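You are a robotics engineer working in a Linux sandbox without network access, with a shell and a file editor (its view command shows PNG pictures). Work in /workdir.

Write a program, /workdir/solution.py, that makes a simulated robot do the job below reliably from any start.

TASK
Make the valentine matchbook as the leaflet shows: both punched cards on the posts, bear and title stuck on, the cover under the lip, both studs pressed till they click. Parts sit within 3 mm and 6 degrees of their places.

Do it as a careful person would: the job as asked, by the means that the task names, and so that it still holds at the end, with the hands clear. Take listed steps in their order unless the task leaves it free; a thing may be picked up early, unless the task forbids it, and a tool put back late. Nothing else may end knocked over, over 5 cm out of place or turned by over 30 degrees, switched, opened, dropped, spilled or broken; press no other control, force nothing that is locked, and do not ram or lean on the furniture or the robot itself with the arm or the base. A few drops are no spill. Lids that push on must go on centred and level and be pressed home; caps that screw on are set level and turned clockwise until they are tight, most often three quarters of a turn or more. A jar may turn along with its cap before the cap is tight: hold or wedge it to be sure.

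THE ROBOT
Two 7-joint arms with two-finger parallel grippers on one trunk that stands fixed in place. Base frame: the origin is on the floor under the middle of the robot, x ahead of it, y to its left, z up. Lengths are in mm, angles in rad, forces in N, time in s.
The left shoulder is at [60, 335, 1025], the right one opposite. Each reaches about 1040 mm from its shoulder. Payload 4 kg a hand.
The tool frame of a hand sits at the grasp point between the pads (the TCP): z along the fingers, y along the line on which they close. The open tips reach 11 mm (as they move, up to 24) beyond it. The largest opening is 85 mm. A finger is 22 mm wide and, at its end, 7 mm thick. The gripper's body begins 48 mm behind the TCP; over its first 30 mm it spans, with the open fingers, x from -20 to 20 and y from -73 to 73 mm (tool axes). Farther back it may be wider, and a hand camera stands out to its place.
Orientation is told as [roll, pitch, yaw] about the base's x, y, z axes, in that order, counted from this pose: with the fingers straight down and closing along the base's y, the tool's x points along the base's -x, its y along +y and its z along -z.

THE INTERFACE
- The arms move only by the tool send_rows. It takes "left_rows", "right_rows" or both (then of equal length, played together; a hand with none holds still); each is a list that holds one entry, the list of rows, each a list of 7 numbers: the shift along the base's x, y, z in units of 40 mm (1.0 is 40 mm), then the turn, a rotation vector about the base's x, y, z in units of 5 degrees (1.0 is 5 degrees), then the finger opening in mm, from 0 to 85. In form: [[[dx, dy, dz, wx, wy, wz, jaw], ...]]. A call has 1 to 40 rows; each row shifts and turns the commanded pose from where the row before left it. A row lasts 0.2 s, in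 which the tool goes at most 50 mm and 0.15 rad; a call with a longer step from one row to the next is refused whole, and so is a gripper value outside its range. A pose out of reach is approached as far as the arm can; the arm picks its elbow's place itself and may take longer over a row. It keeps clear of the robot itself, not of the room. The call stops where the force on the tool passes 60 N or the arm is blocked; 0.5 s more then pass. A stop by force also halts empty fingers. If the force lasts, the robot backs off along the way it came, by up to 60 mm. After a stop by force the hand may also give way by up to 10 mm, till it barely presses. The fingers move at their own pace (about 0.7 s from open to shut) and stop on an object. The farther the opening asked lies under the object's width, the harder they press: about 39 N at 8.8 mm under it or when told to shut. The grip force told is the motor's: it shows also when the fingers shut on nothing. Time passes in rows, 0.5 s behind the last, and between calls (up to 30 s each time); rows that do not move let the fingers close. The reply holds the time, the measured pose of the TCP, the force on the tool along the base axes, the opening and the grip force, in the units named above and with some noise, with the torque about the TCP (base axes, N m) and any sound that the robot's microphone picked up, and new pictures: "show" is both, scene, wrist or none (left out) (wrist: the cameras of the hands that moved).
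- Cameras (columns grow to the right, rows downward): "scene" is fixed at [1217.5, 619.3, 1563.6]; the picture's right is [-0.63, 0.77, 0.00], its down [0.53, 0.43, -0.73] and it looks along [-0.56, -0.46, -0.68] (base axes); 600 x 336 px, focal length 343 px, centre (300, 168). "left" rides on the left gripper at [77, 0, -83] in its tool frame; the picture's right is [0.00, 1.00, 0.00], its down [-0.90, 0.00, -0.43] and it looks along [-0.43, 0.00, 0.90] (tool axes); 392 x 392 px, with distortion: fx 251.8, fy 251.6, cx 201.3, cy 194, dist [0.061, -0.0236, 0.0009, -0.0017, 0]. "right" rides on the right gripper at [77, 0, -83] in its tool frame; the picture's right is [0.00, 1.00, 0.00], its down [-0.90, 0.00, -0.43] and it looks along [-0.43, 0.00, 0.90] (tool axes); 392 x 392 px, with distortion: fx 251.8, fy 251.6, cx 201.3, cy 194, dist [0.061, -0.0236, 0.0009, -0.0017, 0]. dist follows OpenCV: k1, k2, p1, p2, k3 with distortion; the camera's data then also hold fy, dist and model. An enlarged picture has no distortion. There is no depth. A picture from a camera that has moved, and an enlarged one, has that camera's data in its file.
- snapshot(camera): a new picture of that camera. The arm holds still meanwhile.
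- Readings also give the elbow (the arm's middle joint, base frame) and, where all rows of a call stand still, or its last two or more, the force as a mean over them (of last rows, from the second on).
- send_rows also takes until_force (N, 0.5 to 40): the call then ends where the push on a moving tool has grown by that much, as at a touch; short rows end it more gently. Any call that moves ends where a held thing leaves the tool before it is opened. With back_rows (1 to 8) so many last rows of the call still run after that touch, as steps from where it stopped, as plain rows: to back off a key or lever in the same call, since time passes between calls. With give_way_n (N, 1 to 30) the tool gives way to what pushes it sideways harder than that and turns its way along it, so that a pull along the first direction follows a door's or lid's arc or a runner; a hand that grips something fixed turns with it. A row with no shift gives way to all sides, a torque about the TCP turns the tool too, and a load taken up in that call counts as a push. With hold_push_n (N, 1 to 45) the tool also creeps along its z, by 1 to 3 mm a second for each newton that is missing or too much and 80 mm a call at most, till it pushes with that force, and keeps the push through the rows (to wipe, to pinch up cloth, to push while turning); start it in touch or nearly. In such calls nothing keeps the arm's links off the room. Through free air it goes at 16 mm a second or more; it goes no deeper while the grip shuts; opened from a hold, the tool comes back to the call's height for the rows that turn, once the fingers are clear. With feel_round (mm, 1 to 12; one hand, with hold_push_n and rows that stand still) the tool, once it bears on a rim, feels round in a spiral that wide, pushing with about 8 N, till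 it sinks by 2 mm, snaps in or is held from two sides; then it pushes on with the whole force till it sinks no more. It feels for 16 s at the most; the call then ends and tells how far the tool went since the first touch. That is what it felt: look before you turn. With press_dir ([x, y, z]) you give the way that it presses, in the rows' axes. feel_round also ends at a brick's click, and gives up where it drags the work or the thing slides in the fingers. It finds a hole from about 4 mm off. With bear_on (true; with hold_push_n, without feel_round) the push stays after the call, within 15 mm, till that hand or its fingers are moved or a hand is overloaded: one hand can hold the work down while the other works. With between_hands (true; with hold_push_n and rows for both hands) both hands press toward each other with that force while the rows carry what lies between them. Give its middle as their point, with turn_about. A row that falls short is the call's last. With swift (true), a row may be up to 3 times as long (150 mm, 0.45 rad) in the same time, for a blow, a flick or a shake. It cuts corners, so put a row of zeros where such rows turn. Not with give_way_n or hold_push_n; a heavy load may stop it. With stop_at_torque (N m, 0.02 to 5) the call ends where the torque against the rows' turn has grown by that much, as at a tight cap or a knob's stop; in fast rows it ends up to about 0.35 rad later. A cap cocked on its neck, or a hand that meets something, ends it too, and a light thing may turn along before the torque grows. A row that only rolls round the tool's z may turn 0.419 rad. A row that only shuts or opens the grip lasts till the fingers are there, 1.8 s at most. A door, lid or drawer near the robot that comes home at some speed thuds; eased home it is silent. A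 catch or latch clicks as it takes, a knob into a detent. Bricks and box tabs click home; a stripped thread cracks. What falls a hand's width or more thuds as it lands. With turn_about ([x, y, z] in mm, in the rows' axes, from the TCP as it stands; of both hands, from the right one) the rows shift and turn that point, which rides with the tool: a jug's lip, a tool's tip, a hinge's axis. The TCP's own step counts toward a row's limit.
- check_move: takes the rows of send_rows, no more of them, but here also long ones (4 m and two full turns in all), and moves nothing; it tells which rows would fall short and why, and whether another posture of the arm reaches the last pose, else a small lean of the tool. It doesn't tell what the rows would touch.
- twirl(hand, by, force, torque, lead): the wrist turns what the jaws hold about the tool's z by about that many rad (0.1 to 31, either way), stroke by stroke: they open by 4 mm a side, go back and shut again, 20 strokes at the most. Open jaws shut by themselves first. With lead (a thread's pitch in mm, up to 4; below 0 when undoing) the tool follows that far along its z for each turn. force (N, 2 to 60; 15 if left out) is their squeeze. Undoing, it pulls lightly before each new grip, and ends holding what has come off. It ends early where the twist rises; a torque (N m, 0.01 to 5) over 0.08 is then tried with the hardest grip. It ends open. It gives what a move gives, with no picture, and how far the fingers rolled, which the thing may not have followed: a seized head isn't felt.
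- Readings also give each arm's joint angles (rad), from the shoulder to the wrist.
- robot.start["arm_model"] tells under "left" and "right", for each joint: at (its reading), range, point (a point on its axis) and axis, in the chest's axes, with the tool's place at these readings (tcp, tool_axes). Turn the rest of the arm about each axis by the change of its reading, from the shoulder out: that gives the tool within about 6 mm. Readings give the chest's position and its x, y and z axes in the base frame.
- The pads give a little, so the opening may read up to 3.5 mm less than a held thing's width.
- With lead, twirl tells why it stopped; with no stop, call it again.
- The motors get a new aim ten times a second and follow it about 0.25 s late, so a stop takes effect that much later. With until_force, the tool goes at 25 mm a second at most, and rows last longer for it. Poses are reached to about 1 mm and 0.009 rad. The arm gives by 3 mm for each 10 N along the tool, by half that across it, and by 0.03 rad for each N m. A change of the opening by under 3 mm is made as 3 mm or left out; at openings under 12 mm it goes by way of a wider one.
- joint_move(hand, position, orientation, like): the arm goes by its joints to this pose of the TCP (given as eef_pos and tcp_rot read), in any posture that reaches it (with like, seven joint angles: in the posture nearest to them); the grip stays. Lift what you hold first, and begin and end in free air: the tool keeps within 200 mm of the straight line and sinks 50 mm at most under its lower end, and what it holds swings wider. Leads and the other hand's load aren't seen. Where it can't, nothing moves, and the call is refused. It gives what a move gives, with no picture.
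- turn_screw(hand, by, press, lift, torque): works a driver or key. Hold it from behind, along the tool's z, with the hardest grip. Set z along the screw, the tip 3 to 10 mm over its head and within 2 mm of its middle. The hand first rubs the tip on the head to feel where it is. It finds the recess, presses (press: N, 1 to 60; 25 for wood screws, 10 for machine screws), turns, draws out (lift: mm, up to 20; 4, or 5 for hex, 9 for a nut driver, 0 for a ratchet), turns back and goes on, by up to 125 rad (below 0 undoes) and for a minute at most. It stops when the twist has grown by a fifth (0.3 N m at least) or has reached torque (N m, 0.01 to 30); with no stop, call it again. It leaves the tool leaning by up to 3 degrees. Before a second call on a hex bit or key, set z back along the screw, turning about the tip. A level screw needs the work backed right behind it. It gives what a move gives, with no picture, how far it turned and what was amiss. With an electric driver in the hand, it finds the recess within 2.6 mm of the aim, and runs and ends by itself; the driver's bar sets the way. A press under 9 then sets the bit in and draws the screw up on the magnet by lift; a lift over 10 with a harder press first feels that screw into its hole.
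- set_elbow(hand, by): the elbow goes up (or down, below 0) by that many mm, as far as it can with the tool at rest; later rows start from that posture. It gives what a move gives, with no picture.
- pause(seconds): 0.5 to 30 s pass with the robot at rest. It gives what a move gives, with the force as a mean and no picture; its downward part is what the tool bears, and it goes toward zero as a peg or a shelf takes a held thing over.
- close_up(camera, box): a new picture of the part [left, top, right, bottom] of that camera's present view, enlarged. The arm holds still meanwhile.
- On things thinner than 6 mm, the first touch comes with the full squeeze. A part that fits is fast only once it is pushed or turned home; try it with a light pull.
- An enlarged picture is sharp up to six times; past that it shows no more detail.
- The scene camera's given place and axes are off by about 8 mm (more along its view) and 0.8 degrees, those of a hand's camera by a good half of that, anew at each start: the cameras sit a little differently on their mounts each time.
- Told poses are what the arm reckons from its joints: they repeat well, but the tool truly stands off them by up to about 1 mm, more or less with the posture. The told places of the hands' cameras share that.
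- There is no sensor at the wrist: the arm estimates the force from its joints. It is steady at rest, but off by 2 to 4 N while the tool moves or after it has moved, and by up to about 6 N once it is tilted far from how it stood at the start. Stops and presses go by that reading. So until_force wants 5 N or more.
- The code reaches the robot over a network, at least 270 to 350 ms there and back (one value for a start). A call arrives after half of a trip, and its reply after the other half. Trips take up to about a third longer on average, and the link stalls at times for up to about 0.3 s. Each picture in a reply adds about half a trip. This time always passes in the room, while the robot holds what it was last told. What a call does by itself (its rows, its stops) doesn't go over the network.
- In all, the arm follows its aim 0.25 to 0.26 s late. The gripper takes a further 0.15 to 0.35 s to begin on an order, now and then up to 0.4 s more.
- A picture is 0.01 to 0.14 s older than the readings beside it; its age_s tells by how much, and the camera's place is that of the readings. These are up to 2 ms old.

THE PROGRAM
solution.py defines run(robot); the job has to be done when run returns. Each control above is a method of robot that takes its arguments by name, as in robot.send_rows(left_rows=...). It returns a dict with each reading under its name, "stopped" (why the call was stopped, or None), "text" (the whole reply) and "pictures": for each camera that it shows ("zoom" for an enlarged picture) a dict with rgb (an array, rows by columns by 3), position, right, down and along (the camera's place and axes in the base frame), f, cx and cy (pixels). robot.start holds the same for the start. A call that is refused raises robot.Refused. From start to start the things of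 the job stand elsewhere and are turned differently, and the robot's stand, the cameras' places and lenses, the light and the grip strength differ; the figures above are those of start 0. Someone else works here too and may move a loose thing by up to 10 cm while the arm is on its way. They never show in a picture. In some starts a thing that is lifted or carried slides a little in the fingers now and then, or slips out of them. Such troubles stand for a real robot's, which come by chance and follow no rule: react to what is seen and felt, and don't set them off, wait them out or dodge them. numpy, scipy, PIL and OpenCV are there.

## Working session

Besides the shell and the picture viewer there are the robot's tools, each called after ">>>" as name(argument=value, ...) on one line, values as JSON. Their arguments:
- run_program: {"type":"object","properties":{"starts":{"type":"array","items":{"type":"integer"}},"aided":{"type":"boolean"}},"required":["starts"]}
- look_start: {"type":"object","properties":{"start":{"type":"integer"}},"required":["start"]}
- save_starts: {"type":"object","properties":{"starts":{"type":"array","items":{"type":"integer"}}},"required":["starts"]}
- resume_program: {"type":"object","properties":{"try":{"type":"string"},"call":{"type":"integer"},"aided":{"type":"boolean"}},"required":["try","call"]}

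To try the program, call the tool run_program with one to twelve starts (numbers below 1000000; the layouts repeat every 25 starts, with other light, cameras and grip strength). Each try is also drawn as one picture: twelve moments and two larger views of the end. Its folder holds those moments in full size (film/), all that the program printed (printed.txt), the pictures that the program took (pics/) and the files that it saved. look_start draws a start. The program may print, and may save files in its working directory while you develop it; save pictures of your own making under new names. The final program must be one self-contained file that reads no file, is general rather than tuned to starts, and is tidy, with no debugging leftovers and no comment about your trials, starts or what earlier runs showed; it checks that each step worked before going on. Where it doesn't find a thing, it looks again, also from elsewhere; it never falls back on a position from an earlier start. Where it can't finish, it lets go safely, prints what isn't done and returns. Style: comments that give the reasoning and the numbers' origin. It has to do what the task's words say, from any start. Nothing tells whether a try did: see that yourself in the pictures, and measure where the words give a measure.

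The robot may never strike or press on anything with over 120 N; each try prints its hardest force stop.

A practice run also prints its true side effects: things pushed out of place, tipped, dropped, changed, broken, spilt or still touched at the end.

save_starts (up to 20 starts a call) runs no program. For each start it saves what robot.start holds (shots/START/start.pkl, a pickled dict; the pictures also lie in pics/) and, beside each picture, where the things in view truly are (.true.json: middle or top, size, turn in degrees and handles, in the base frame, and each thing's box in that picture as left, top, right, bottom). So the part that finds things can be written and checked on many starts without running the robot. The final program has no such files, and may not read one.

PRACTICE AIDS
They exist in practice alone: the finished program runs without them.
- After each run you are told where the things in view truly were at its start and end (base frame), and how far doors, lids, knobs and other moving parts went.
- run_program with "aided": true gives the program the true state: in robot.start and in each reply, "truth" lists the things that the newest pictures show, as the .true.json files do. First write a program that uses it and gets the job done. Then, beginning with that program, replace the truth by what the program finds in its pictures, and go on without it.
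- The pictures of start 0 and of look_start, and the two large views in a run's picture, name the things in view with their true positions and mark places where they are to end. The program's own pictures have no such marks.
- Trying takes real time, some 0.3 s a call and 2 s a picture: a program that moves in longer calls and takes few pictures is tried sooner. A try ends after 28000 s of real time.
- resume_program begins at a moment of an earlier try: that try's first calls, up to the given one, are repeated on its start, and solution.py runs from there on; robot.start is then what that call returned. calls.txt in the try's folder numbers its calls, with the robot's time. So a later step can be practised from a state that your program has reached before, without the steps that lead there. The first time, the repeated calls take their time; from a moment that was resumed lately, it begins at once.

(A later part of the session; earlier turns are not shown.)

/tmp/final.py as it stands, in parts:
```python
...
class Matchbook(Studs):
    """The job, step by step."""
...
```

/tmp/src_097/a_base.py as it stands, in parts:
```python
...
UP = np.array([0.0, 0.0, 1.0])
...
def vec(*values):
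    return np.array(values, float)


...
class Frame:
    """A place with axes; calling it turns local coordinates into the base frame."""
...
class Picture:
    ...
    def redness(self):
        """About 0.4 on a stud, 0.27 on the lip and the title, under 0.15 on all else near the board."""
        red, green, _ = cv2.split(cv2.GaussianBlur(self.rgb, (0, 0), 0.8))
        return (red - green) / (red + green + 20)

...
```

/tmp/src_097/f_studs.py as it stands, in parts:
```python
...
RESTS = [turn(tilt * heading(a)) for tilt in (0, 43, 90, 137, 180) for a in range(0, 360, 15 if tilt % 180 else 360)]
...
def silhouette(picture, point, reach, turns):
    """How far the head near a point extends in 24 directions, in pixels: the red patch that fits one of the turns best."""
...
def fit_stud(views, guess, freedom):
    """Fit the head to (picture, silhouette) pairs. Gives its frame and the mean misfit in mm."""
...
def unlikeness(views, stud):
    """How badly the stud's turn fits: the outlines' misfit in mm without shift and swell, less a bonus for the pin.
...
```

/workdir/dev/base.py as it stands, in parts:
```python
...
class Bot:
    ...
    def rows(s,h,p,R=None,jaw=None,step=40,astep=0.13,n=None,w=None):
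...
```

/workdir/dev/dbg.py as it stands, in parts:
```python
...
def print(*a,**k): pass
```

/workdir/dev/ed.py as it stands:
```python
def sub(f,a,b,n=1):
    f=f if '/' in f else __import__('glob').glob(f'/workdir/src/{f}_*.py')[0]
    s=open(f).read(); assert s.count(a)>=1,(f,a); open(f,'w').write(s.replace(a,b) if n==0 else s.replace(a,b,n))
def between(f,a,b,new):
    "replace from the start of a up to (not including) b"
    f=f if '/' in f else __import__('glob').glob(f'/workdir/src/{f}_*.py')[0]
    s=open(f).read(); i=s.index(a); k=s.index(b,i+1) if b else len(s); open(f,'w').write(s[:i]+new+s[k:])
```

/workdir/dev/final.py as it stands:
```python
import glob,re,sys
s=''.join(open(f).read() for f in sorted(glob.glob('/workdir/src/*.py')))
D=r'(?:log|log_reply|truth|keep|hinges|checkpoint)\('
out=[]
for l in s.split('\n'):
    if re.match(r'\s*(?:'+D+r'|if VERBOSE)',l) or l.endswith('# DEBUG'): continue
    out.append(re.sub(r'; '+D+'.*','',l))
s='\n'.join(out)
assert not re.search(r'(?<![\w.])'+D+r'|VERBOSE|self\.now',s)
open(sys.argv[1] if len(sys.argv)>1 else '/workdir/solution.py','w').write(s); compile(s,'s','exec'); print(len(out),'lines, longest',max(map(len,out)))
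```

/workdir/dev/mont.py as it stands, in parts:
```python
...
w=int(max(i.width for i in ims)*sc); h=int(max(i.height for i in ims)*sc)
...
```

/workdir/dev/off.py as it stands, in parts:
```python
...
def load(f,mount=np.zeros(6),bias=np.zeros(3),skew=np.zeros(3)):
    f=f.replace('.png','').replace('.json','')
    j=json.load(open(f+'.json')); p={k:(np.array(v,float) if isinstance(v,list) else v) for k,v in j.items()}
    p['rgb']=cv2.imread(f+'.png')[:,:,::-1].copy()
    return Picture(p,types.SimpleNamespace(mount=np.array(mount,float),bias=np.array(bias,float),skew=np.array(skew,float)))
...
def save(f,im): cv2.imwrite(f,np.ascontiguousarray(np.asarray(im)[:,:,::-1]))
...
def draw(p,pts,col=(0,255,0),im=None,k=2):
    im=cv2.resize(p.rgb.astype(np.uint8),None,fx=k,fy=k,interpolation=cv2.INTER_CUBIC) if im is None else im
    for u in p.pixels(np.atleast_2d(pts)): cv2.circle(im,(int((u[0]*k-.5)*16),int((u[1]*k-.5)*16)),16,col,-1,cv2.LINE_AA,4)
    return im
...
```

View /tmp/m.png

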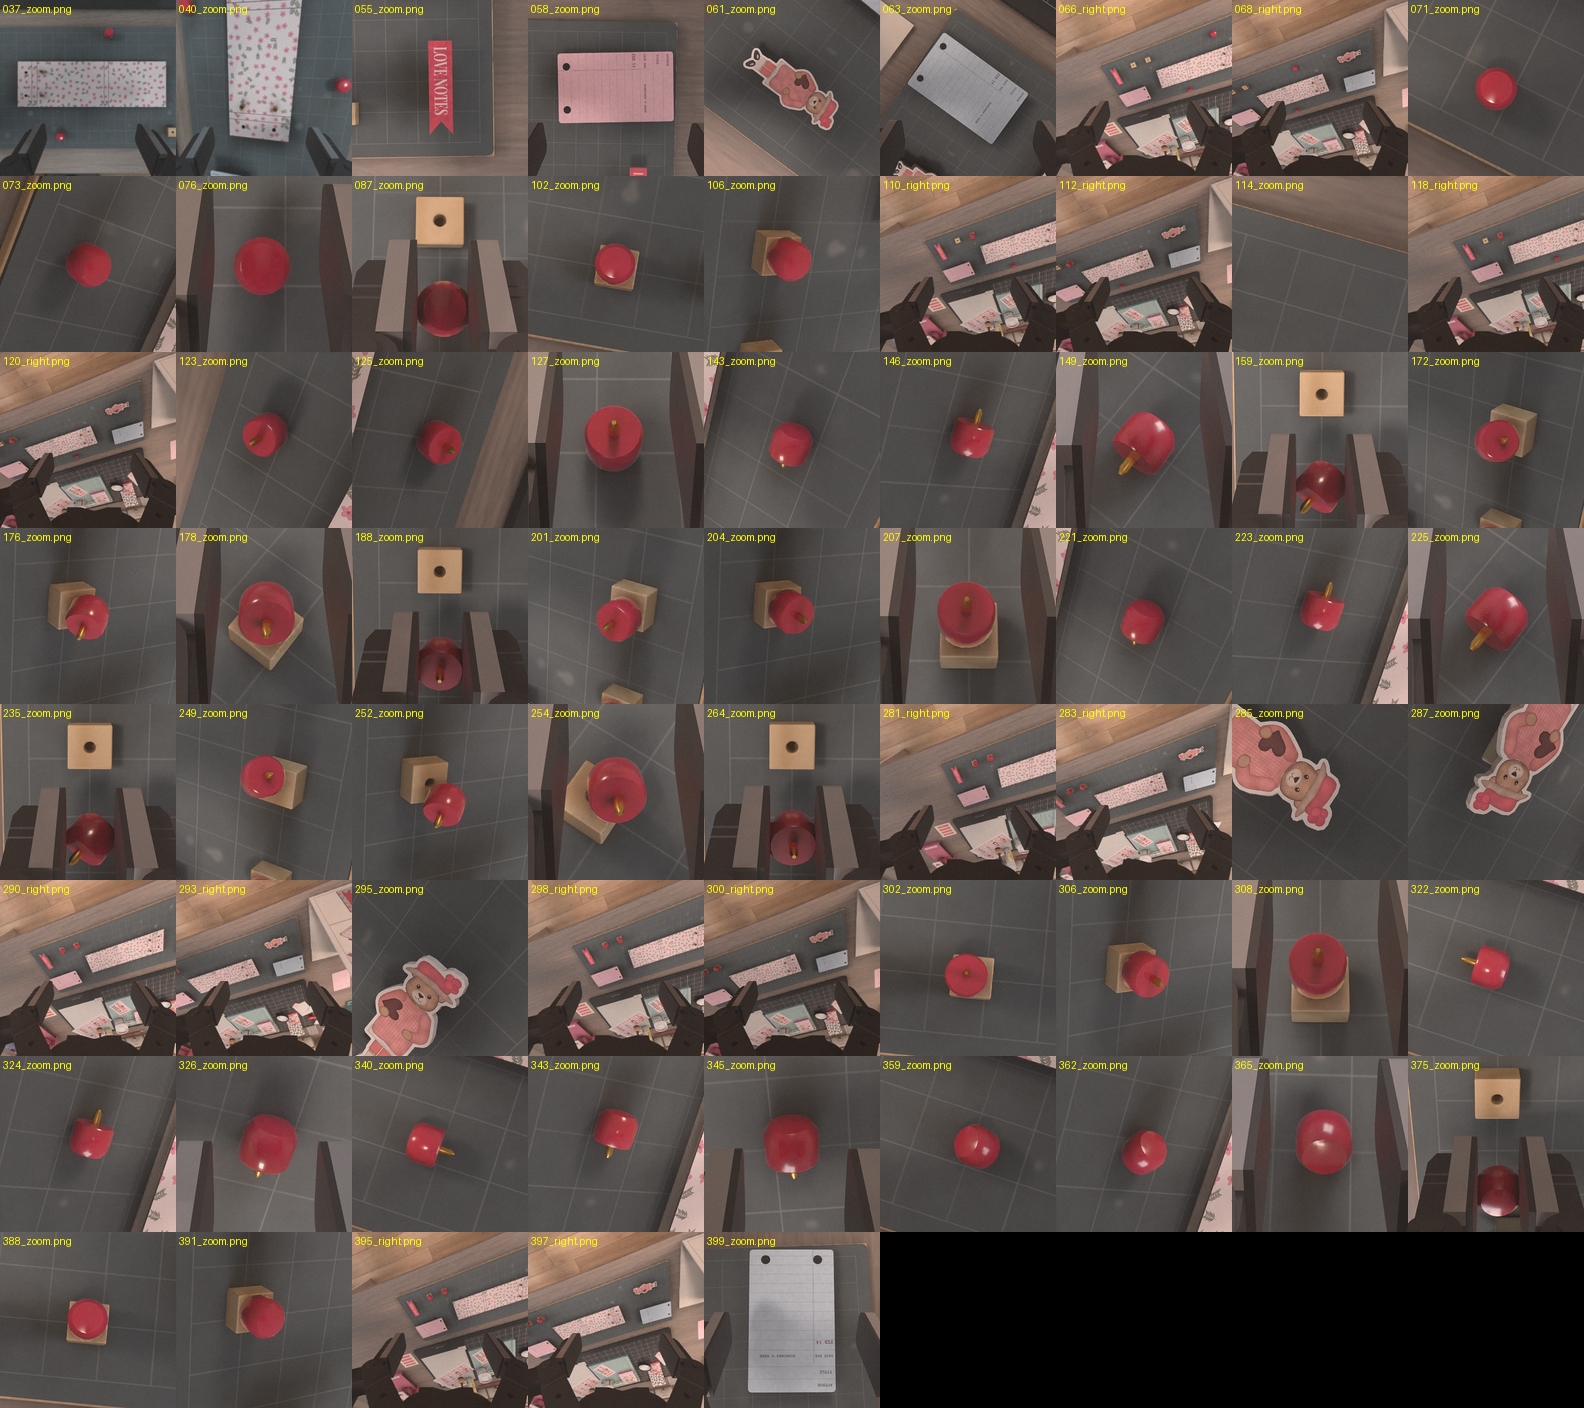

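```bash
cd /workdir && sed -n 127,158p src/a_base.py; grep -n "Picture(" src/*.py; grep -n "def set_up" -A60 src/c_job.py; grep -n "self.mount\b\|self.mount," src/*.py | head; python3 - <<'P'
import cv2,numpy as np,glob
for d in sorted(glob.glob('/workdir/runs/09[467]_*')):
    o=d[-3:]
    for side in('right','left'):
        im=cv2.imread(f'{d}/pics/000_{side}.png')[...,::-1].astype(float)
        a=np.concatenate([im[300:380,20:70].reshape(-1,3),im[300:380,330:380].reshape(-1,3)]).mean(0)
        o+=f' {side} grip {a.round()} r/g {a[0]/a[1]:.2f} b/g {a[2]/a[1]:.2f}'
    F=sorted(glob.glob(d+'/pics/*_zoom.png'))
    im=cv2.imread(F[-2])[...,::-1].astype(float); a=np.median(im[100:300,320:385].reshape(-1,3),0); w=np.median(im[130:260,110:280].reshape(-1,3),0)
    print(o,f'| mat {a[0]/a[1]:.2f} {a[2]/a[1]:.2f} | cover {w[0]/w[1]:.2f} {w[2]/w[1]:.2f}')
P
d=runs/097_start186/pics; python3 dev/mont.py /tmp/m.png 6 0.6 $(ls $d/0[0-3]*.png $d/040*.png | grep -v scene)
```

```text
class Picture:
    """A picture whose camera pose is corrected by the calibration of the hand that took it."""

    def __init__(self, data, arm):
        self.data, self.arm = data, arm
        self.rgb = data["rgb"].astype(np.float32)
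        axes = np.column_stack([data["right"], data["down"], data["along"]])
        self.told = Frame(data["position"] - arm.skew, Rotation.from_matrix(axes).as_matrix())
        self.eye = self.mounted(arm.mount, arm.bias)

    def mounted(self, mount, bias):
        return Frame(self.told.origin + bias, self.told.axes).moved(mount[:3], mount[3:])

    def pixels(self, points):
        d, local = self.data, self.eye.local(points)
        depth = np.maximum(local[..., 2], 1.0)
        x, y = np.clip(local[..., 0] / depth, -1.2, 1.2), np.clip(local[..., 1] / depth, -1.2, 1.2)
        k1, k2, p1, p2, k3 = d["dist"] if d.get("dist") is not None else np.zeros(5)
        r2 = x * x + y * y
        gain = 1 + r2 * (k1 + r2 * (k2 + r2 * k3))
        u = x * gain + 2 * p1 * x * y + p2 * (r2 + 2 * x * x)
        v = y * gain + p1 * (r2 + 2 * y * y) + 2 * p2 * x * y
        return np.stack([d["cx"] + d["f"] * u, d["cy"] + d.get("fy", d["f"]) * v], -1)

    def sample(self, image, points):
        """Values of a one-channel image at 3-D points; NaN outside the picture."""
        px = self.pixels(points) - 0.5
        return map_coordinates(image, [px[..., 1], px[..., 0]], order=1, cval=np.nan)

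    def pixel_size(self, point):
        return np.linalg.norm(point - self.eye.origin) / self.data["f"]

src/a_base.py:465:        return Picture(data, self)
src/a_base.py:474:        view = Picture(dict(self.lens, position=tool(CAMERA) - self.bias + self.skew,
161:    def set_up(self):
162-        """Find the wrap and bring both hands to agree on where it is."""
163-        for arm in (self.left, self.right):
164-            arm.go(raised(arm.tool, arm.home.origin[2] - arm.tool.origin[2]))
165-            arm.unwind()
166-        self.find_wrap()
167-        self.book = self.board = self.calibrate(self.right)
168-        self.rest(self.right)
169-        self.left.bias = self.book.origin - self.calibrate(self.left).origin
170-        self.rest(self.left)
src/a_base.py:282:        self.mount, self.bias, self.skew, self.skews = np.zeros(6), np.zeros(3), np.zeros(3), []
165 right grip [55. 54. 53.] r/g 1.03 b/g 1.00 left grip [47. 42. 41.] r/g 1.11 b/g 0.97 | mat 0.91 1.06 | cover 1.03 1.06
166 right grip [69. 67. 66.] r/g 1.03 b/g 0.99 left grip [47. 46. 44.] r/g 1.01 b/g 0.95 | mat 0.90 1.02 | cover 1.01 1.03
167 right grip [65. 63. 62.] r/g 1.03 b/g 0.97 left grip [64. 63. 61.] r/g 1.01 b/g 0.96 | mat 0.91 1.02 | cover 1.05 1.02
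168 right grip [52. 52. 52.] r/g 1.00 b/g 0.98 left grip [55. 58. 58.] r/g 0.95 b/g 1.00 | mat 0.89 1.03 | cover 1.02 1.04
169 right grip [60. 58. 59.] r/g 1.03 b/g 1.02 left grip [59. 57. 59.] r/g 1.02 b/g 1.03 | mat 0.92 1.09 | cover 1.04 1.08
170 right grip [56. 53. 52.] r/g 1.06 b/g 0.98 left grip [53. 51. 49.] r/g 1.05 b/g 0.97 | mat 0.90 1.05 | cover 1.02 1.05
171 right grip [48. 50. 51.] r/g 0.96 b/g 1.01 left grip [48. 48. 48.] r/g 1.02 b/g 1.00 | mat 0.87 1.03 | cover 1.00 1.04
172 right grip [42. 40. 40.] r/g 1.04 b/g 0.98 left grip [49. 48. 47.] r/g 1.02 b/g 0.98 | mat 0.91 1.03 | cover 1.04 1.04
173 right grip [54. 50. 51.] r/g 1.06 b/g 1.00 left grip [51. 50. 49.] r/g 1.02 b/g 0.99 | mat 0.89 1.06 | cover 1.02 1.05
174 right grip [61. 60. 58.] r/g 1.02 b/g 0.97 left grip [54. 52. 50.] r/g 1.04 b/g 0.96 | mat 0.90 1.02 | cover 1.02 1.03
175 right grip [62. 61. 61.] r/g 1.01 b/g 1.01 left grip [60. 58. 58.] r/g 1.02 b/g 0.99 | mat 0.88 1.06 | cover 1.02 1.06
176 right grip [63. 60. 57.] r/g 1.06 b/g 0.96 left grip [48. 49. 49.] r/g 0.98 b/g 0.99 | mat 0.91 1.00 | cover 1.03 1.01
177 right grip [62. 56. 54.] r/g 1.10 b/g 0.95 left grip [55. 52. 50.] r/g 1.04 b/g 0.95 | mat 0.95 1.02 | cover 1.08 1.02
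178 right grip [61. 60. 61.] r/g 1.02 b/g 1.01 left grip [62. 60. 60.] r/g 1.03 b/g 1.00 | mat 0.90 1.06 | cover 1.02 1.06
179 right grip [44. 44. 44.] r/g 0.99 b/g 0.99 left grip [48. 47. 45.] r/g 1.03 b/g 0.96 | mat 0.89 1.04 | cover 1.01 1.05
180 right grip [54. 54. 54.] r/g 1.00 b/g 1.00 left grip [46. 45. 45.] r/g 1.01 b/g 1.00 | mat 0.88 1.03 | cover 1.00 1.04
181 right grip [57. 56. 55.] r/g 1.02 b/g 0.99 left grip [63. 61. 58.] r/g 1.03 b/g 0.94 | mat 0.91 1.04 | cover 1.03 1.05
182 right grip [68. 67. 67.] r/g 1.02 b/g 1.01 left grip [66. 65. 63.] r/g 1.01 b/g 0.96 | mat 0.91 1.04 | cover 1.03 1.05
183 right grip [57. 54. 51.] r/g 1.06 b/g 0.95 left grip [56. 54. 52.] r/g 1.04 b/g 0.97 | mat 0.96 0.97 | cover 1.09 0.99
184 right grip [50. 51. 49.] r/g 0.99 b/g 0.97 left grip [55. 54. 54.] r/g 1.01 b/g 0.98 | mat 0.88 1.02 | cover 1.00 1.03
185 right grip [59. 51. 47.] r/g 1.16 b/g 0.92 left grip [53. 52. 49.] r/g 1.03 b/g 0.96 | mat 0.99 0.96 | cover 1.12 0.98
186 right grip [54. 45. 41.] r/g 1.20 b/g 0.91 left grip [49. 48. 47.] r/g 1.03 b/g 0.98 | mat 1.23 0.92 | cover 2.49 1.07
187 right grip [50. 49. 50.] r/g 1.03 b/g 1.03 left grip [49. 48. 47.] r/g 1.01 b/g 0.97 | mat 0.90 1.05 | cover 1.01 1.05
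192 right grip [51. 49. 48.] r/g 1.05 b/g 0.98 left grip [42. 40. 38.] r/g 1.05 b/g 0.96 | mat 0.92 1.01 | cover 1.04 1.02
186 right grip [54. 45. 41.] r/g 1.20 b/g 0.91 left grip [49. 48. 47.] r/g 1.03 b/g 0.98 | mat 1.04 0.96 | cover 1.17 0.98
188 right grip [55. 52. 50.] r/g 1.05 b/g 0.97 left grip [61. 60. 60.] r/g 1.00 b/g 1.00 | mat 0.94 1.02 | cover 1.06 1.03
189 right grip [45. 44. 42.] r/g 1.03 b/g 0.96 left grip [49. 49. 48.] r/g 1.00 b/g 0.97 | mat 0.91 0.98 | cover 1.03 0.99
190 right grip [52. 52. 53.] r/g 0.99 b/g 1.00 left grip [62. 64. 66.] r/g 0.97 b/g 1.02 | mat 0.87 1.07 | cover 1.01 1.06
191 right grip [62. 62. 63.] r/g 1.01 b/g 1.03 left grip [47. 47. 47.] r/g 1.01 b/g 1.02 | mat 0.90 1.04 | cover 1.02 1.06
193 right grip [72. 67. 66.] r/g 1.08 b/g 0.99 left grip [63. 61. 60.] r/g 1.03 b/g 0.98 | mat 0.96 1.02 | cover 1.08 1.03
194 right grip [51. 52. 51.] r/g 0.98 b/g 0.99 left grip [57. 56. 52.] r/g 1.02 b/g 0.93 | mat 0.92 0.98 | cover 1.04 0.99
195 right grip [60. 57. 54.] r/g 1.06 b/g 0.94 left grip [51. 53. 53.] r/g 0.97 b/g 1.00 | mat 0.91 0.96 | cover 1.04 0.98
196 right grip [53. 52. 51.] r/g 1.03 b/g 0.99 left grip [58. 56. 56.] r/g 1.03 b/g 1.01 | mat 0.94 1.00 | cover 1.06 1.02
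197 right grip [57. 56. 56.] r/g 1.03 b/g 1.00 left grip [52. 54. 55.] r/g 0.96 b/g 1.02 | mat 0.91 1.04 | cover 1.03 1.05
198 right grip [80. 75. 73.] r/g 1.07 b/g 0.97 left grip [48. 47. 47.] r/g 1.03 b/g 0.99 | mat 0.93 1.03 | cover 1.06 1.03
199 right grip [56. 54. 54.] r/g 1.03 b/g 1.00 left grip [59. 58. 58.] r/g 1.02 b/g 0.99 | mat 0.90 1.06 | cover 1.02 1.06
```

View /tmp/m.png

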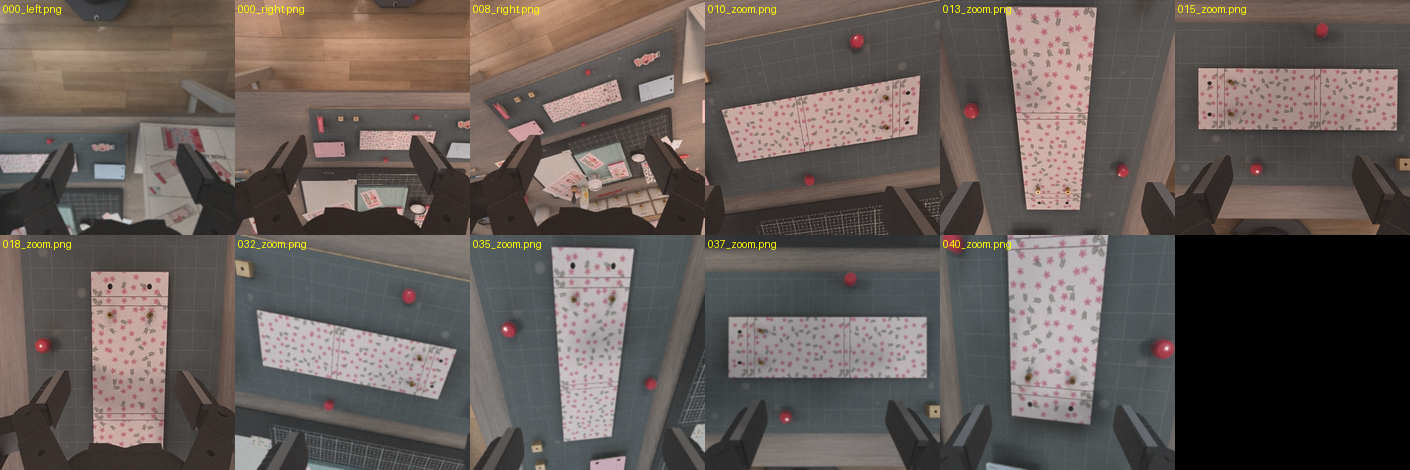

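```bash
cd /workdir && sed -n 272,296p src/a_base.py; sed -n 458,482p src/a_base.py; cat > dev/t_wb.py <<'P'
exec(open('/workdir/dev/off.py').read())
def grey(d,side):
    body=np.float32(cv2.imread(f'{d}/pics/000_{side}.png')[-30:,:,::-1]).reshape(-1,3)
    g=body[body[:,1]<=np.percentile(body[:,1],70)].mean(0); return g/g[1]
G=np.array([[grey(d,s) for s in('right','left')] for d in sorted(glob.glob('/workdir/runs/09[467]_*'))])
print(np.median(G,0).round(3),G.std(0).round(3)); print(G[...,0].round(2).T); print(G[...,2].round(2).T)
d='/workdir/runs/097_start186'; gains=np.float32(np.median(G[:,0],0)/grey(d,'right')); ims=[]
for wb in (0,1):
  for pair in ((123,125),(143,146),(172,176),(201,204),(221,223),(249,252),(322,324),(340,343)):
    P=[load(f'{d}/pics/{n}_zoom') for n in pair]
    for p in P: p.rgb=p.rgb*(gains if wb else np.float32(1))
    A=np.zeros((3,3));b=np.zeros(3)
    for p in P:
        m=p.redness()>.35; y,x=np.argwhere(m).mean(0); D=p.data; r=p.eye.axes@vec((x-D['cx'])/D['f'],(y-D['cy'])/D['f'],1); r/=np.linalg.norm(r)
        M=np.eye(3)-np.outer(r,r); A+=M; b+=M@p.eye.origin
    point=np.linalg.solve(A,b)
    views=[(p,silhouette(p,point,20,RESTS)) for p in P]
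    middle=fit_stud(views,Frame(point),vec(20,20,20,.01,.01,.01))[0].origin
    stud=min((Frame(middle,a) for a in RESTS),key=lambda s:unlikeness(views,s)); stud,e=fit_stud(views,stud,vec(20,20,20,.01,.01,10))
    print(wb,pair,stud.axes[:,2].round(2),round(e,2))
    for p in P: ims.append(draw(p,stud(np.outer(np.linspace(0,11,12),-UP)),im=np.ascontiguousarray(np.clip(p.rgb,0,255).astype(np.uint8)),k=1)[106:286,106:286])
save('/tmp/m.png',np.vstack([np.hstack(ims[i:i+8]) for i in range(0,32,8)]))
P
python3 dev/t_wb.py
```

```text
class Arm:
    """One arm, worked in base coordinates that are corrected by its own small `bias`."""

    def __init__(self, robot, side, shared):
        self.robot, self.side, self.shared = robot, side, shared
        sign = 1 if side == "left" else -1
        self.shoulder = vec(60, sign * 335, 1025)
        self.home = Frame((480, sign * 420, 1100), orient(sign * 90))     # higher than anything on the table
        self.lens = robot.start["pictures"][side]
        self.mount, self.bias, self.skew, self.skews = np.zeros(6), np.zeros(3), np.zeros(3), []
        self.jaw = 85.0
        self.aim = self.tool
        self.busy = False                   # while it has to stay where it is
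        self.source = None                  # while it holds something: the pose in which it took it

    def call(self, control, **arguments):
        try:
            return getattr(self.robot, control)(**arguments)
        except self.robot.Refused as refusal:
            self.aim = self.tool
            raise Failure(f"the {self.side} arm refused {control}: {refusal}") from refusal

    def reading(self, name):
        return self.shared["reply"][f"{self.side}_{name}"]
        """The told places of camera and tool disagree by one shift that is fixed in the room and one that rides on the hand.

        The tool's place is what counts, so both shifts are fitted to all pictures so far and taken off.
        """
        self.skews.append(np.column_stack([np.eye(3), self.tool.axes, data["position"] + self.bias - self.tool(CAMERA)]))
        table = np.vstack(self.skews)
        self.skew = table[-3:, :6] @ np.linalg.lstsq(table[:, :6], table[:, 6], rcond=None)[0]
        return Picture(data, self)

    def snapshot(self):
        return self.picture(self.call("snapshot", camera=self.side)["pictures"][self.side])

    def zoom(self, points, margin=10.0):
        """An enlarged picture that holds these points with a margin in mm around them."""
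        tool = self.tool
        axes = tool.axes @ np.column_stack([(0, 1, 0), (-0.902, 0, -0.431), (-0.431, 0, 0.902)])
        view = Picture(dict(self.lens, position=tool(CAMERA) - self.bias + self.skew,
                            right=axes[:, 0], down=axes[:, 1], along=axes[:, 2]), self)
        points, size = np.atleast_2d(points), view.rgb.shape[0]
        px = np.clip(view.pixels(points), 0, size)
        half = np.ptp(px, axis=0).max() / 2 + margin / view.pixel_size(points.mean(0))
        half = int(np.clip(half, size / 12 + 1, size / 2))
        u, v = np.clip((px.min(0) + px.max(0)) / 2, half, size - half).astype(int).tolist()
        reply = self.call("close_up", camera=self.side, box=[u - half, v - half, u + half, v + half])
        return self.picture(reply["pictures"]["zoom"])
[[1.059 1.    0.983]
 [1.055 1.    0.975]] [[0.051 0.    0.03 ]
 [0.032 0.    0.023]]
[[1.06 1.03 1.01 1.01 1.05 1.06 1.01 1.06 1.07 1.04 1.06 1.06 1.08 1.02
  1.05 1.02 1.07 1.02 1.15 1.03 1.17 1.22 1.06 1.07 1.22 1.07 1.05 1.01
  1.05 1.1  1.1  1.07 1.07 1.04 1.08 1.04]
 [1.13 1.05 1.08 1.   1.07 1.1  1.02 1.06 1.06 1.05 1.04 1.   1.06 1.03
  1.03 1.01 1.05 1.06 1.07 1.06 1.1  1.03 1.07 1.08 1.03 1.03 1.05 1.04
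  1.07 1.1  1.06 1.03 1.09 0.97 1.02 1.07]]
[[0.98 0.98 0.97 0.97 1.01 1.   1.   0.99 1.   0.97 1.01 0.95 0.98 1.01
  0.99 0.99 1.   1.01 0.97 0.98 0.91 0.9  1.02 0.96 0.9  0.98 0.95 1.01
  0.99 0.98 1.   0.94 0.98 1.   0.98 1.02]
 [0.98 0.95 0.95 0.97 1.03 0.98 1.01 0.98 1.   0.96 0.99 0.97 0.95 0.98
  0.97 1.   0.94 0.96 0.96 0.98 0.95 0.97 0.96 0.95 0.97 0.99 0.97 1.02
  0.97 0.98 0.91 0.98 0.98 1.01 0.99 0.99]]
0 (123, 125) [-0. -0. -1.] 1.51
0 (143, 146) [-0.05 -1.    0.  ] 1.62
0 (172, 176) [ 0.64  0.23 -0.73] 1.78
0 (201, 204) [-0. -0. -1.] 1.56
0 (221, 223) [-0.04 -1.    0.  ] 1.61
0 (249, 252) [ 0.57  0.37 -0.73] 1.6
0 (322, 324) [ 0.11 -0.99 -0.  ] 1.14
0 (340, 343) [ 0.07  1.   -0.  ] 1.13
1 (123, 125) [-0. -0. -1.] 1.5
1 (143, 146) [-0.05 -1.    0.  ] 1.62
1 (172, 176) [ 0.64  0.23 -0.73] 1.78
1 (201, 204) [-0. -0. -1.] 1.56
1 (221, 223) [-0.05 -1.    0.  ] 1.56
1 (249, 252) [ 0.56  0.39 -0.73] 1.59
1 (322, 324) [-0.03 -1.   -0.  ] 1.3
1 (340, 343) [-0.07  1.    0.  ] 1.14
```

View /tmp/m.png

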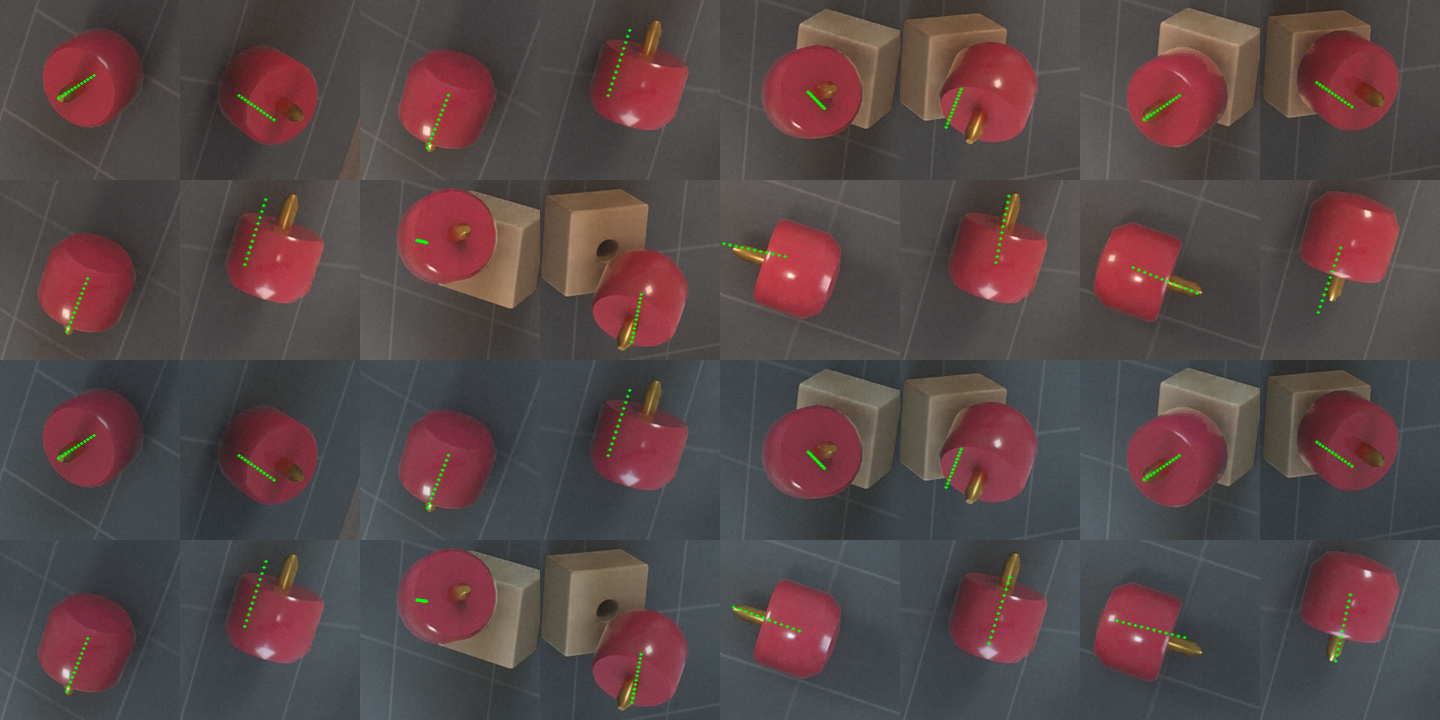

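```bash
cd /workdir && python3 - <<'P'
s=open('dev/t_wb.py').read()
s=s.replace("print(np.median(G,0).round(3),G.std(0).round(3)); print(G[...,0].round(2).T); print(G[...,2].round(2).T)\n","")
s=s.replace("A=np.zeros((3,3));b=np.zeros(3)","A=np.zeros((3,3));b=np.zeros(3);Ms=[]")
s=s.replace("A+=M;","A+=M; Ms.append(M);")
s=s.replace("m=p.redness()>.35;","m=binary_fill_holes(p.redness()>(.25 if wb else .32));")
s=s.replace("    views=[","    for p,M in zip(P,Ms): p.eye=Frame(p.eye.origin+M@(point-p.eye.origin),p.eye.axes)\n    views=[")
s=s.replace("print(wb,pair,stud.axes[:,2].round(2),round(e,2))","print(wb,pair,stud.axes[:,2].round(2),round(e,2),[(Frame(middle,RESTS[i]).axes[:,2].round(1).tolist(),round(u,3)) for u,i in sorted((unlikeness(views,Frame(middle,a)),i) for i,a in enumerate(RESTS))[:3]])")
open('dev/t_wb.py','w').write(s)
P
python3 dev/t_wb.py; python3 - <<'P'
import json,numpy as np
for n in (149,178,225,326,345): j=json.load(open(f'/workdir/runs/097_start186/pics/{n}_zoom.json')); print(n,np.round(j['right'],2),np.round(j['along'],2))
P
```

```text
0 (123, 125) [-0.  0. -1.] 0.28 [([0.0, -0.0, -1.0], np.float64(0.048)), ([0.0, 0.0, 1.0], np.float64(0.112)), ([-0.3, -0.6, 0.7], np.float64(0.21))]
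0 (143, 146) [-0.01 -1.   -0.  ] 0.23 [([0.0, -1.0, 0.0], np.float64(0.019)), ([0.3, -1.0, 0.0], np.float64(0.246)), ([-0.3, -0.6, 0.7], np.float64(0.276))]
0 (172, 176) [ 0.63  0.25 -0.73] 0.31 [([0.5, 0.5, -0.7], np.float64(0.121)), ([-0.5, -0.5, 0.7], np.float64(0.133)), ([0.7, 0.2, -0.7], np.float64(0.156))]
0 (201, 204) [ 0.  0. -1.] 0.31 [([0.0, -0.0, -1.0], np.float64(0.013)), ([0.0, 0.0, 1.0], np.float64(0.073)), ([-0.5, -0.5, 0.7], np.float64(0.236))]
0 (221, 223) [-0.04 -1.    0.  ] 0.37 [([0.0, -1.0, 0.0], np.float64(0.101)), ([-0.3, -0.6, 0.7], np.float64(0.211)), ([-0.5, 0.5, 0.7], np.float64(0.237))]
0 (249, 252) [-0.64 -0.24  0.73] 0.35 [([-0.5, -0.5, 0.7], np.float64(0.154)), ([0.5, 0.5, -0.7], np.float64(0.172)), ([0.7, 0.2, -0.7], np.float64(0.174))]
0 (322, 324) [-0.01 -1.   -0.  ] 0.43 [([0.0, -1.0, 0.0], np.float64(0.103)), ([0.0, 0.0, 1.0], np.float64(0.283)), ([-0.7, 0.2, 0.7], np.float64(0.288))]
0 (340, 343) [-0.01  1.    0.  ] 0.39 [([0.0, 1.0, 0.0], np.float64(0.076)), ([-0.7, 0.0, 0.7], np.float64(0.297)), ([0.0, 0.0, 1.0], np.float64(0.308))]
1 (123, 125) [-0.  0. -1.] 0.29 [([0.0, -0.0, -1.0], np.float64(0.041)), ([0.0, 0.0, 1.0], np.float64(0.104)), ([-0.3, -0.6, 0.7], np.float64(0.216))]
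1 (143, 146) [-0.01 -1.   -0.  ] 0.23 [([0.0, -1.0, 0.0], np.float64(0.017)), ([0.3, -1.0, 0.0], np.float64(0.267)), ([-0.3, -0.6, 0.7], np.float64(0.275))]
1 (172, 176) [-0.63 -0.25  0.73] 0.31 [([-0.5, -0.5, 0.7], np.float64(0.133)), ([0.5, 0.5, -0.7], np.float64(0.141)), ([-0.6, -0.3, 0.7], np.float64(0.157))]
1 (201, 204) [ 0.  0. -1.] 0.31 [([0.0, -0.0, -1.0], np.float64(0.013)), ([0.0, 0.0, 1.0], np.float64(0.075)), ([-0.5, -0.5, 0.7], np.float64(0.237))]
1 (221, 223) [-0.03 -1.    0.  ] 0.26 [([0.0, -1.0, 0.0], np.float64(0.025)), ([-0.3, -0.6, 0.7], np.float64(0.275)), ([0.0, 1.0, 0.0], np.float64(0.293))]
1 (249, 252) [-0.64 -0.24  0.73] 0.35 [([-0.5, -0.5, 0.7], np.float64(0.157)), ([0.5, 0.5, -0.7], np.float64(0.18)), ([-0.6, -0.3, 0.7], np.float64(0.186))]
1 (322, 324) [-0.01 -1.   -0.  ] 0.33 [([0.0, -1.0, 0.0], np.float64(0.037)), ([-0.7, 0.0, 0.7], np.float64(0.338)), ([0.0, 0.0, 1.0], np.float64(0.338))]
1 (340, 343) [0.01 1.   0.  ] 0.26 [([0.0, 1.0, 0.0], np.float64(0.016)), ([-0.7, 0.0, 0.7], np.float64(0.336)), ([-0.7, 0.2, 0.7], np.float64(0.355))]
149 [-0.8 -0.6 -0. ] [ 0.34 -0.46 -0.82]
178 [ 0.62 -0.79  0.  ] [ 0.45  0.35 -0.82]
225 [-0.8 -0.6 -0. ] [ 0.35 -0.45 -0.82]
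326 [-0.97 -0.26 -0.  ] [-0.11  0.42 -0.9 ]
345 [ 1.   -0.09 -0.  ] [-0.04 -0.43 -0.9 ]
```

View /tmp/m.png

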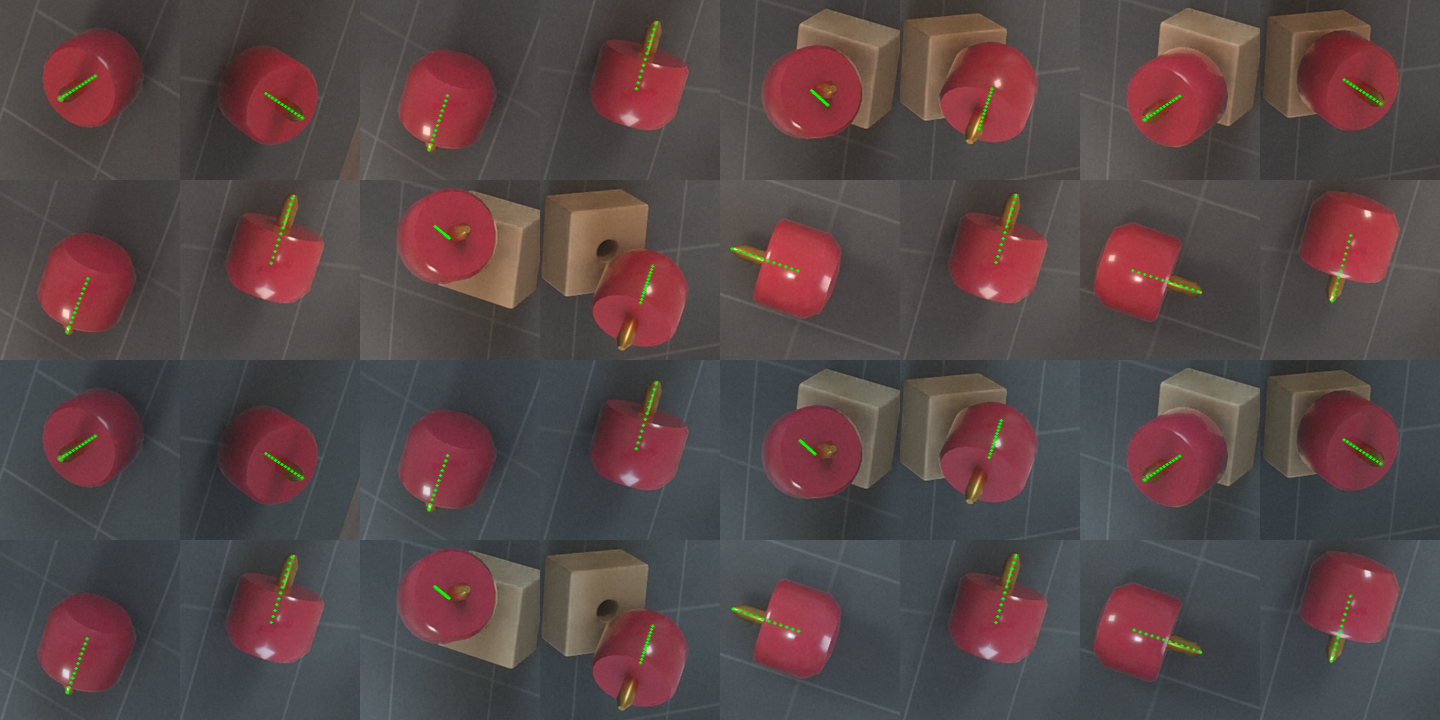

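```bash
cd /workdir && python3 - <<'P'
import sys; sys.path.insert(0,'dev')
from ed import *
sub('a','''class Picture:
    """A picture whose camera pose is corrected by the calibration of the hand that took it."""
''','''def white_balance(rgb):
    """Gains that take a strong colour cast off a hand camera, told by the grey gripper in its picture's lowest rows."""
    body = np.float32(rgb[-30:]).reshape(-1, 3)
    grey = body[body[:, 1] <= np.percentile(body[:, 1], 70)].mean(0)        # without its highlights
    grey /= grey[1]
    return np.float32(np.clip(grey, (1.01, 1, 0.96), (1.08, 1, 1.02)) / grey)   # the range that the colour limits allow for


class Picture:
    """A picture whose colours and camera pose are corrected by the calibration of the hand that took it."""
''')
sub('a','self.rgb = data["rgb"].astype(np.float32)\n','self.rgb = data["rgb"].astype(np.float32) * arm.gains\n')
sub('a','''        self.lens = robot.start["pictures"][side]
''','''        self.lens = robot.start["pictures"][side]
        self.gains = white_balance(self.lens["rgb"])
''')
P
grep -n "Picture(\|SimpleNamespace\|\.rgb" src/*.py | cut -c1-170; python3 dev/final.py && cp solution.py /tmp/final_098.py && rm -rf /tmp/src_098 && cp -r src /tmp/src_098; python3 - <<'P'
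import sys,pickle,glob,types,numpy as np,cv2
sys.path.insert(0,'/workdir'); import solution as S
st=pickle.load(open(sorted(glob.glob('/workdir/shots/*/start.pkl'))[0],'rb'))
j=S.Matchbook(types.SimpleNamespace(start=st)); print(j.left.gains,j.right.gains,S.Picture(j.right.lens,j.right).rgb.dtype)
for n in (185,186,183,190): print(n,[S.white_balance(cv2.imread(glob.glob(f'/workdir/runs/09[67]_start{n}')[0]+f'/pics/000_{s}.png')[...,::-1]).round(2) for s in('right','left')])
P
```

```text
src/a_base.py:140:        self.rgb = data["rgb"].astype(np.float32) * arm.gains
src/a_base.py:169:        return self.rgb[..., 0]
src/a_base.py:173:        red, green, _ = cv2.split(cv2.GaussianBlur(self.rgb, (0, 0), 0.8))
src/a_base.py:178:        _, green, blue = cv2.split(cv2.GaussianBlur(self.rgb, (0, 0), 0.6))
src/a_base.py:182:        return np.nan_to_num([np.nanmedian(self.sample(self.rgb[..., k], points)) for k in range(3)])
src/a_base.py:186:        change = tint(cv2.GaussianBlur(self.rgb, (0, 0), 0.8), shade) - tint(colour, shade)
src/a_base.py:474:        return Picture(data, self)
src/a_base.py:483:        view = Picture(dict(self.lens, position=tool(CAMERA) - self.bias + self.skew,
src/a_base.py:485:        points, size = np.atleast_2d(points), view.rgb.shape[0]
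src/b_kit.py:190:            face = flatten(first, first.rgb, frame.moved((0, 0, 0), -yaw * UP), size, size, step)
src/b_kit.py:193:        return sweep(picture, picture.rgb, around, half, self.outline, yaws, step, rate)
src/d_parts.py:355:        seen, rays, _ = trace(picture, picture.rgb[..., 2], cover, CLOSED, 4.5)     # it is bluer than plinth and mat
src/e_folds.py:114:        darkness = -np.minimum(picture.red(), 1.8 * picture.rgb[..., 2])    # red and white count alike, brass as dark
src/f_studs.py:287:            red, green = picture.red(), picture.rgb[..., 1]
1860 lines, longest 130
[1.        1.        1.0551243] [1. 1. 1.] float32
185 [array([0.92, 1.  , 1.05], dtype=float32), array([0.98, 1.  , 1.01], dtype=float32)]
186 [array([0.88, 1.  , 1.07], dtype=float32), array([1., 1., 1.], dtype=float32)]
183 [array([0.94, 1.  , 1.  ], dtype=float32), array([1., 1., 1.], dtype=float32)]
190 [array([1., 1., 1.], dtype=float32), array([1., 1., 1.], dtype=float32)]
```

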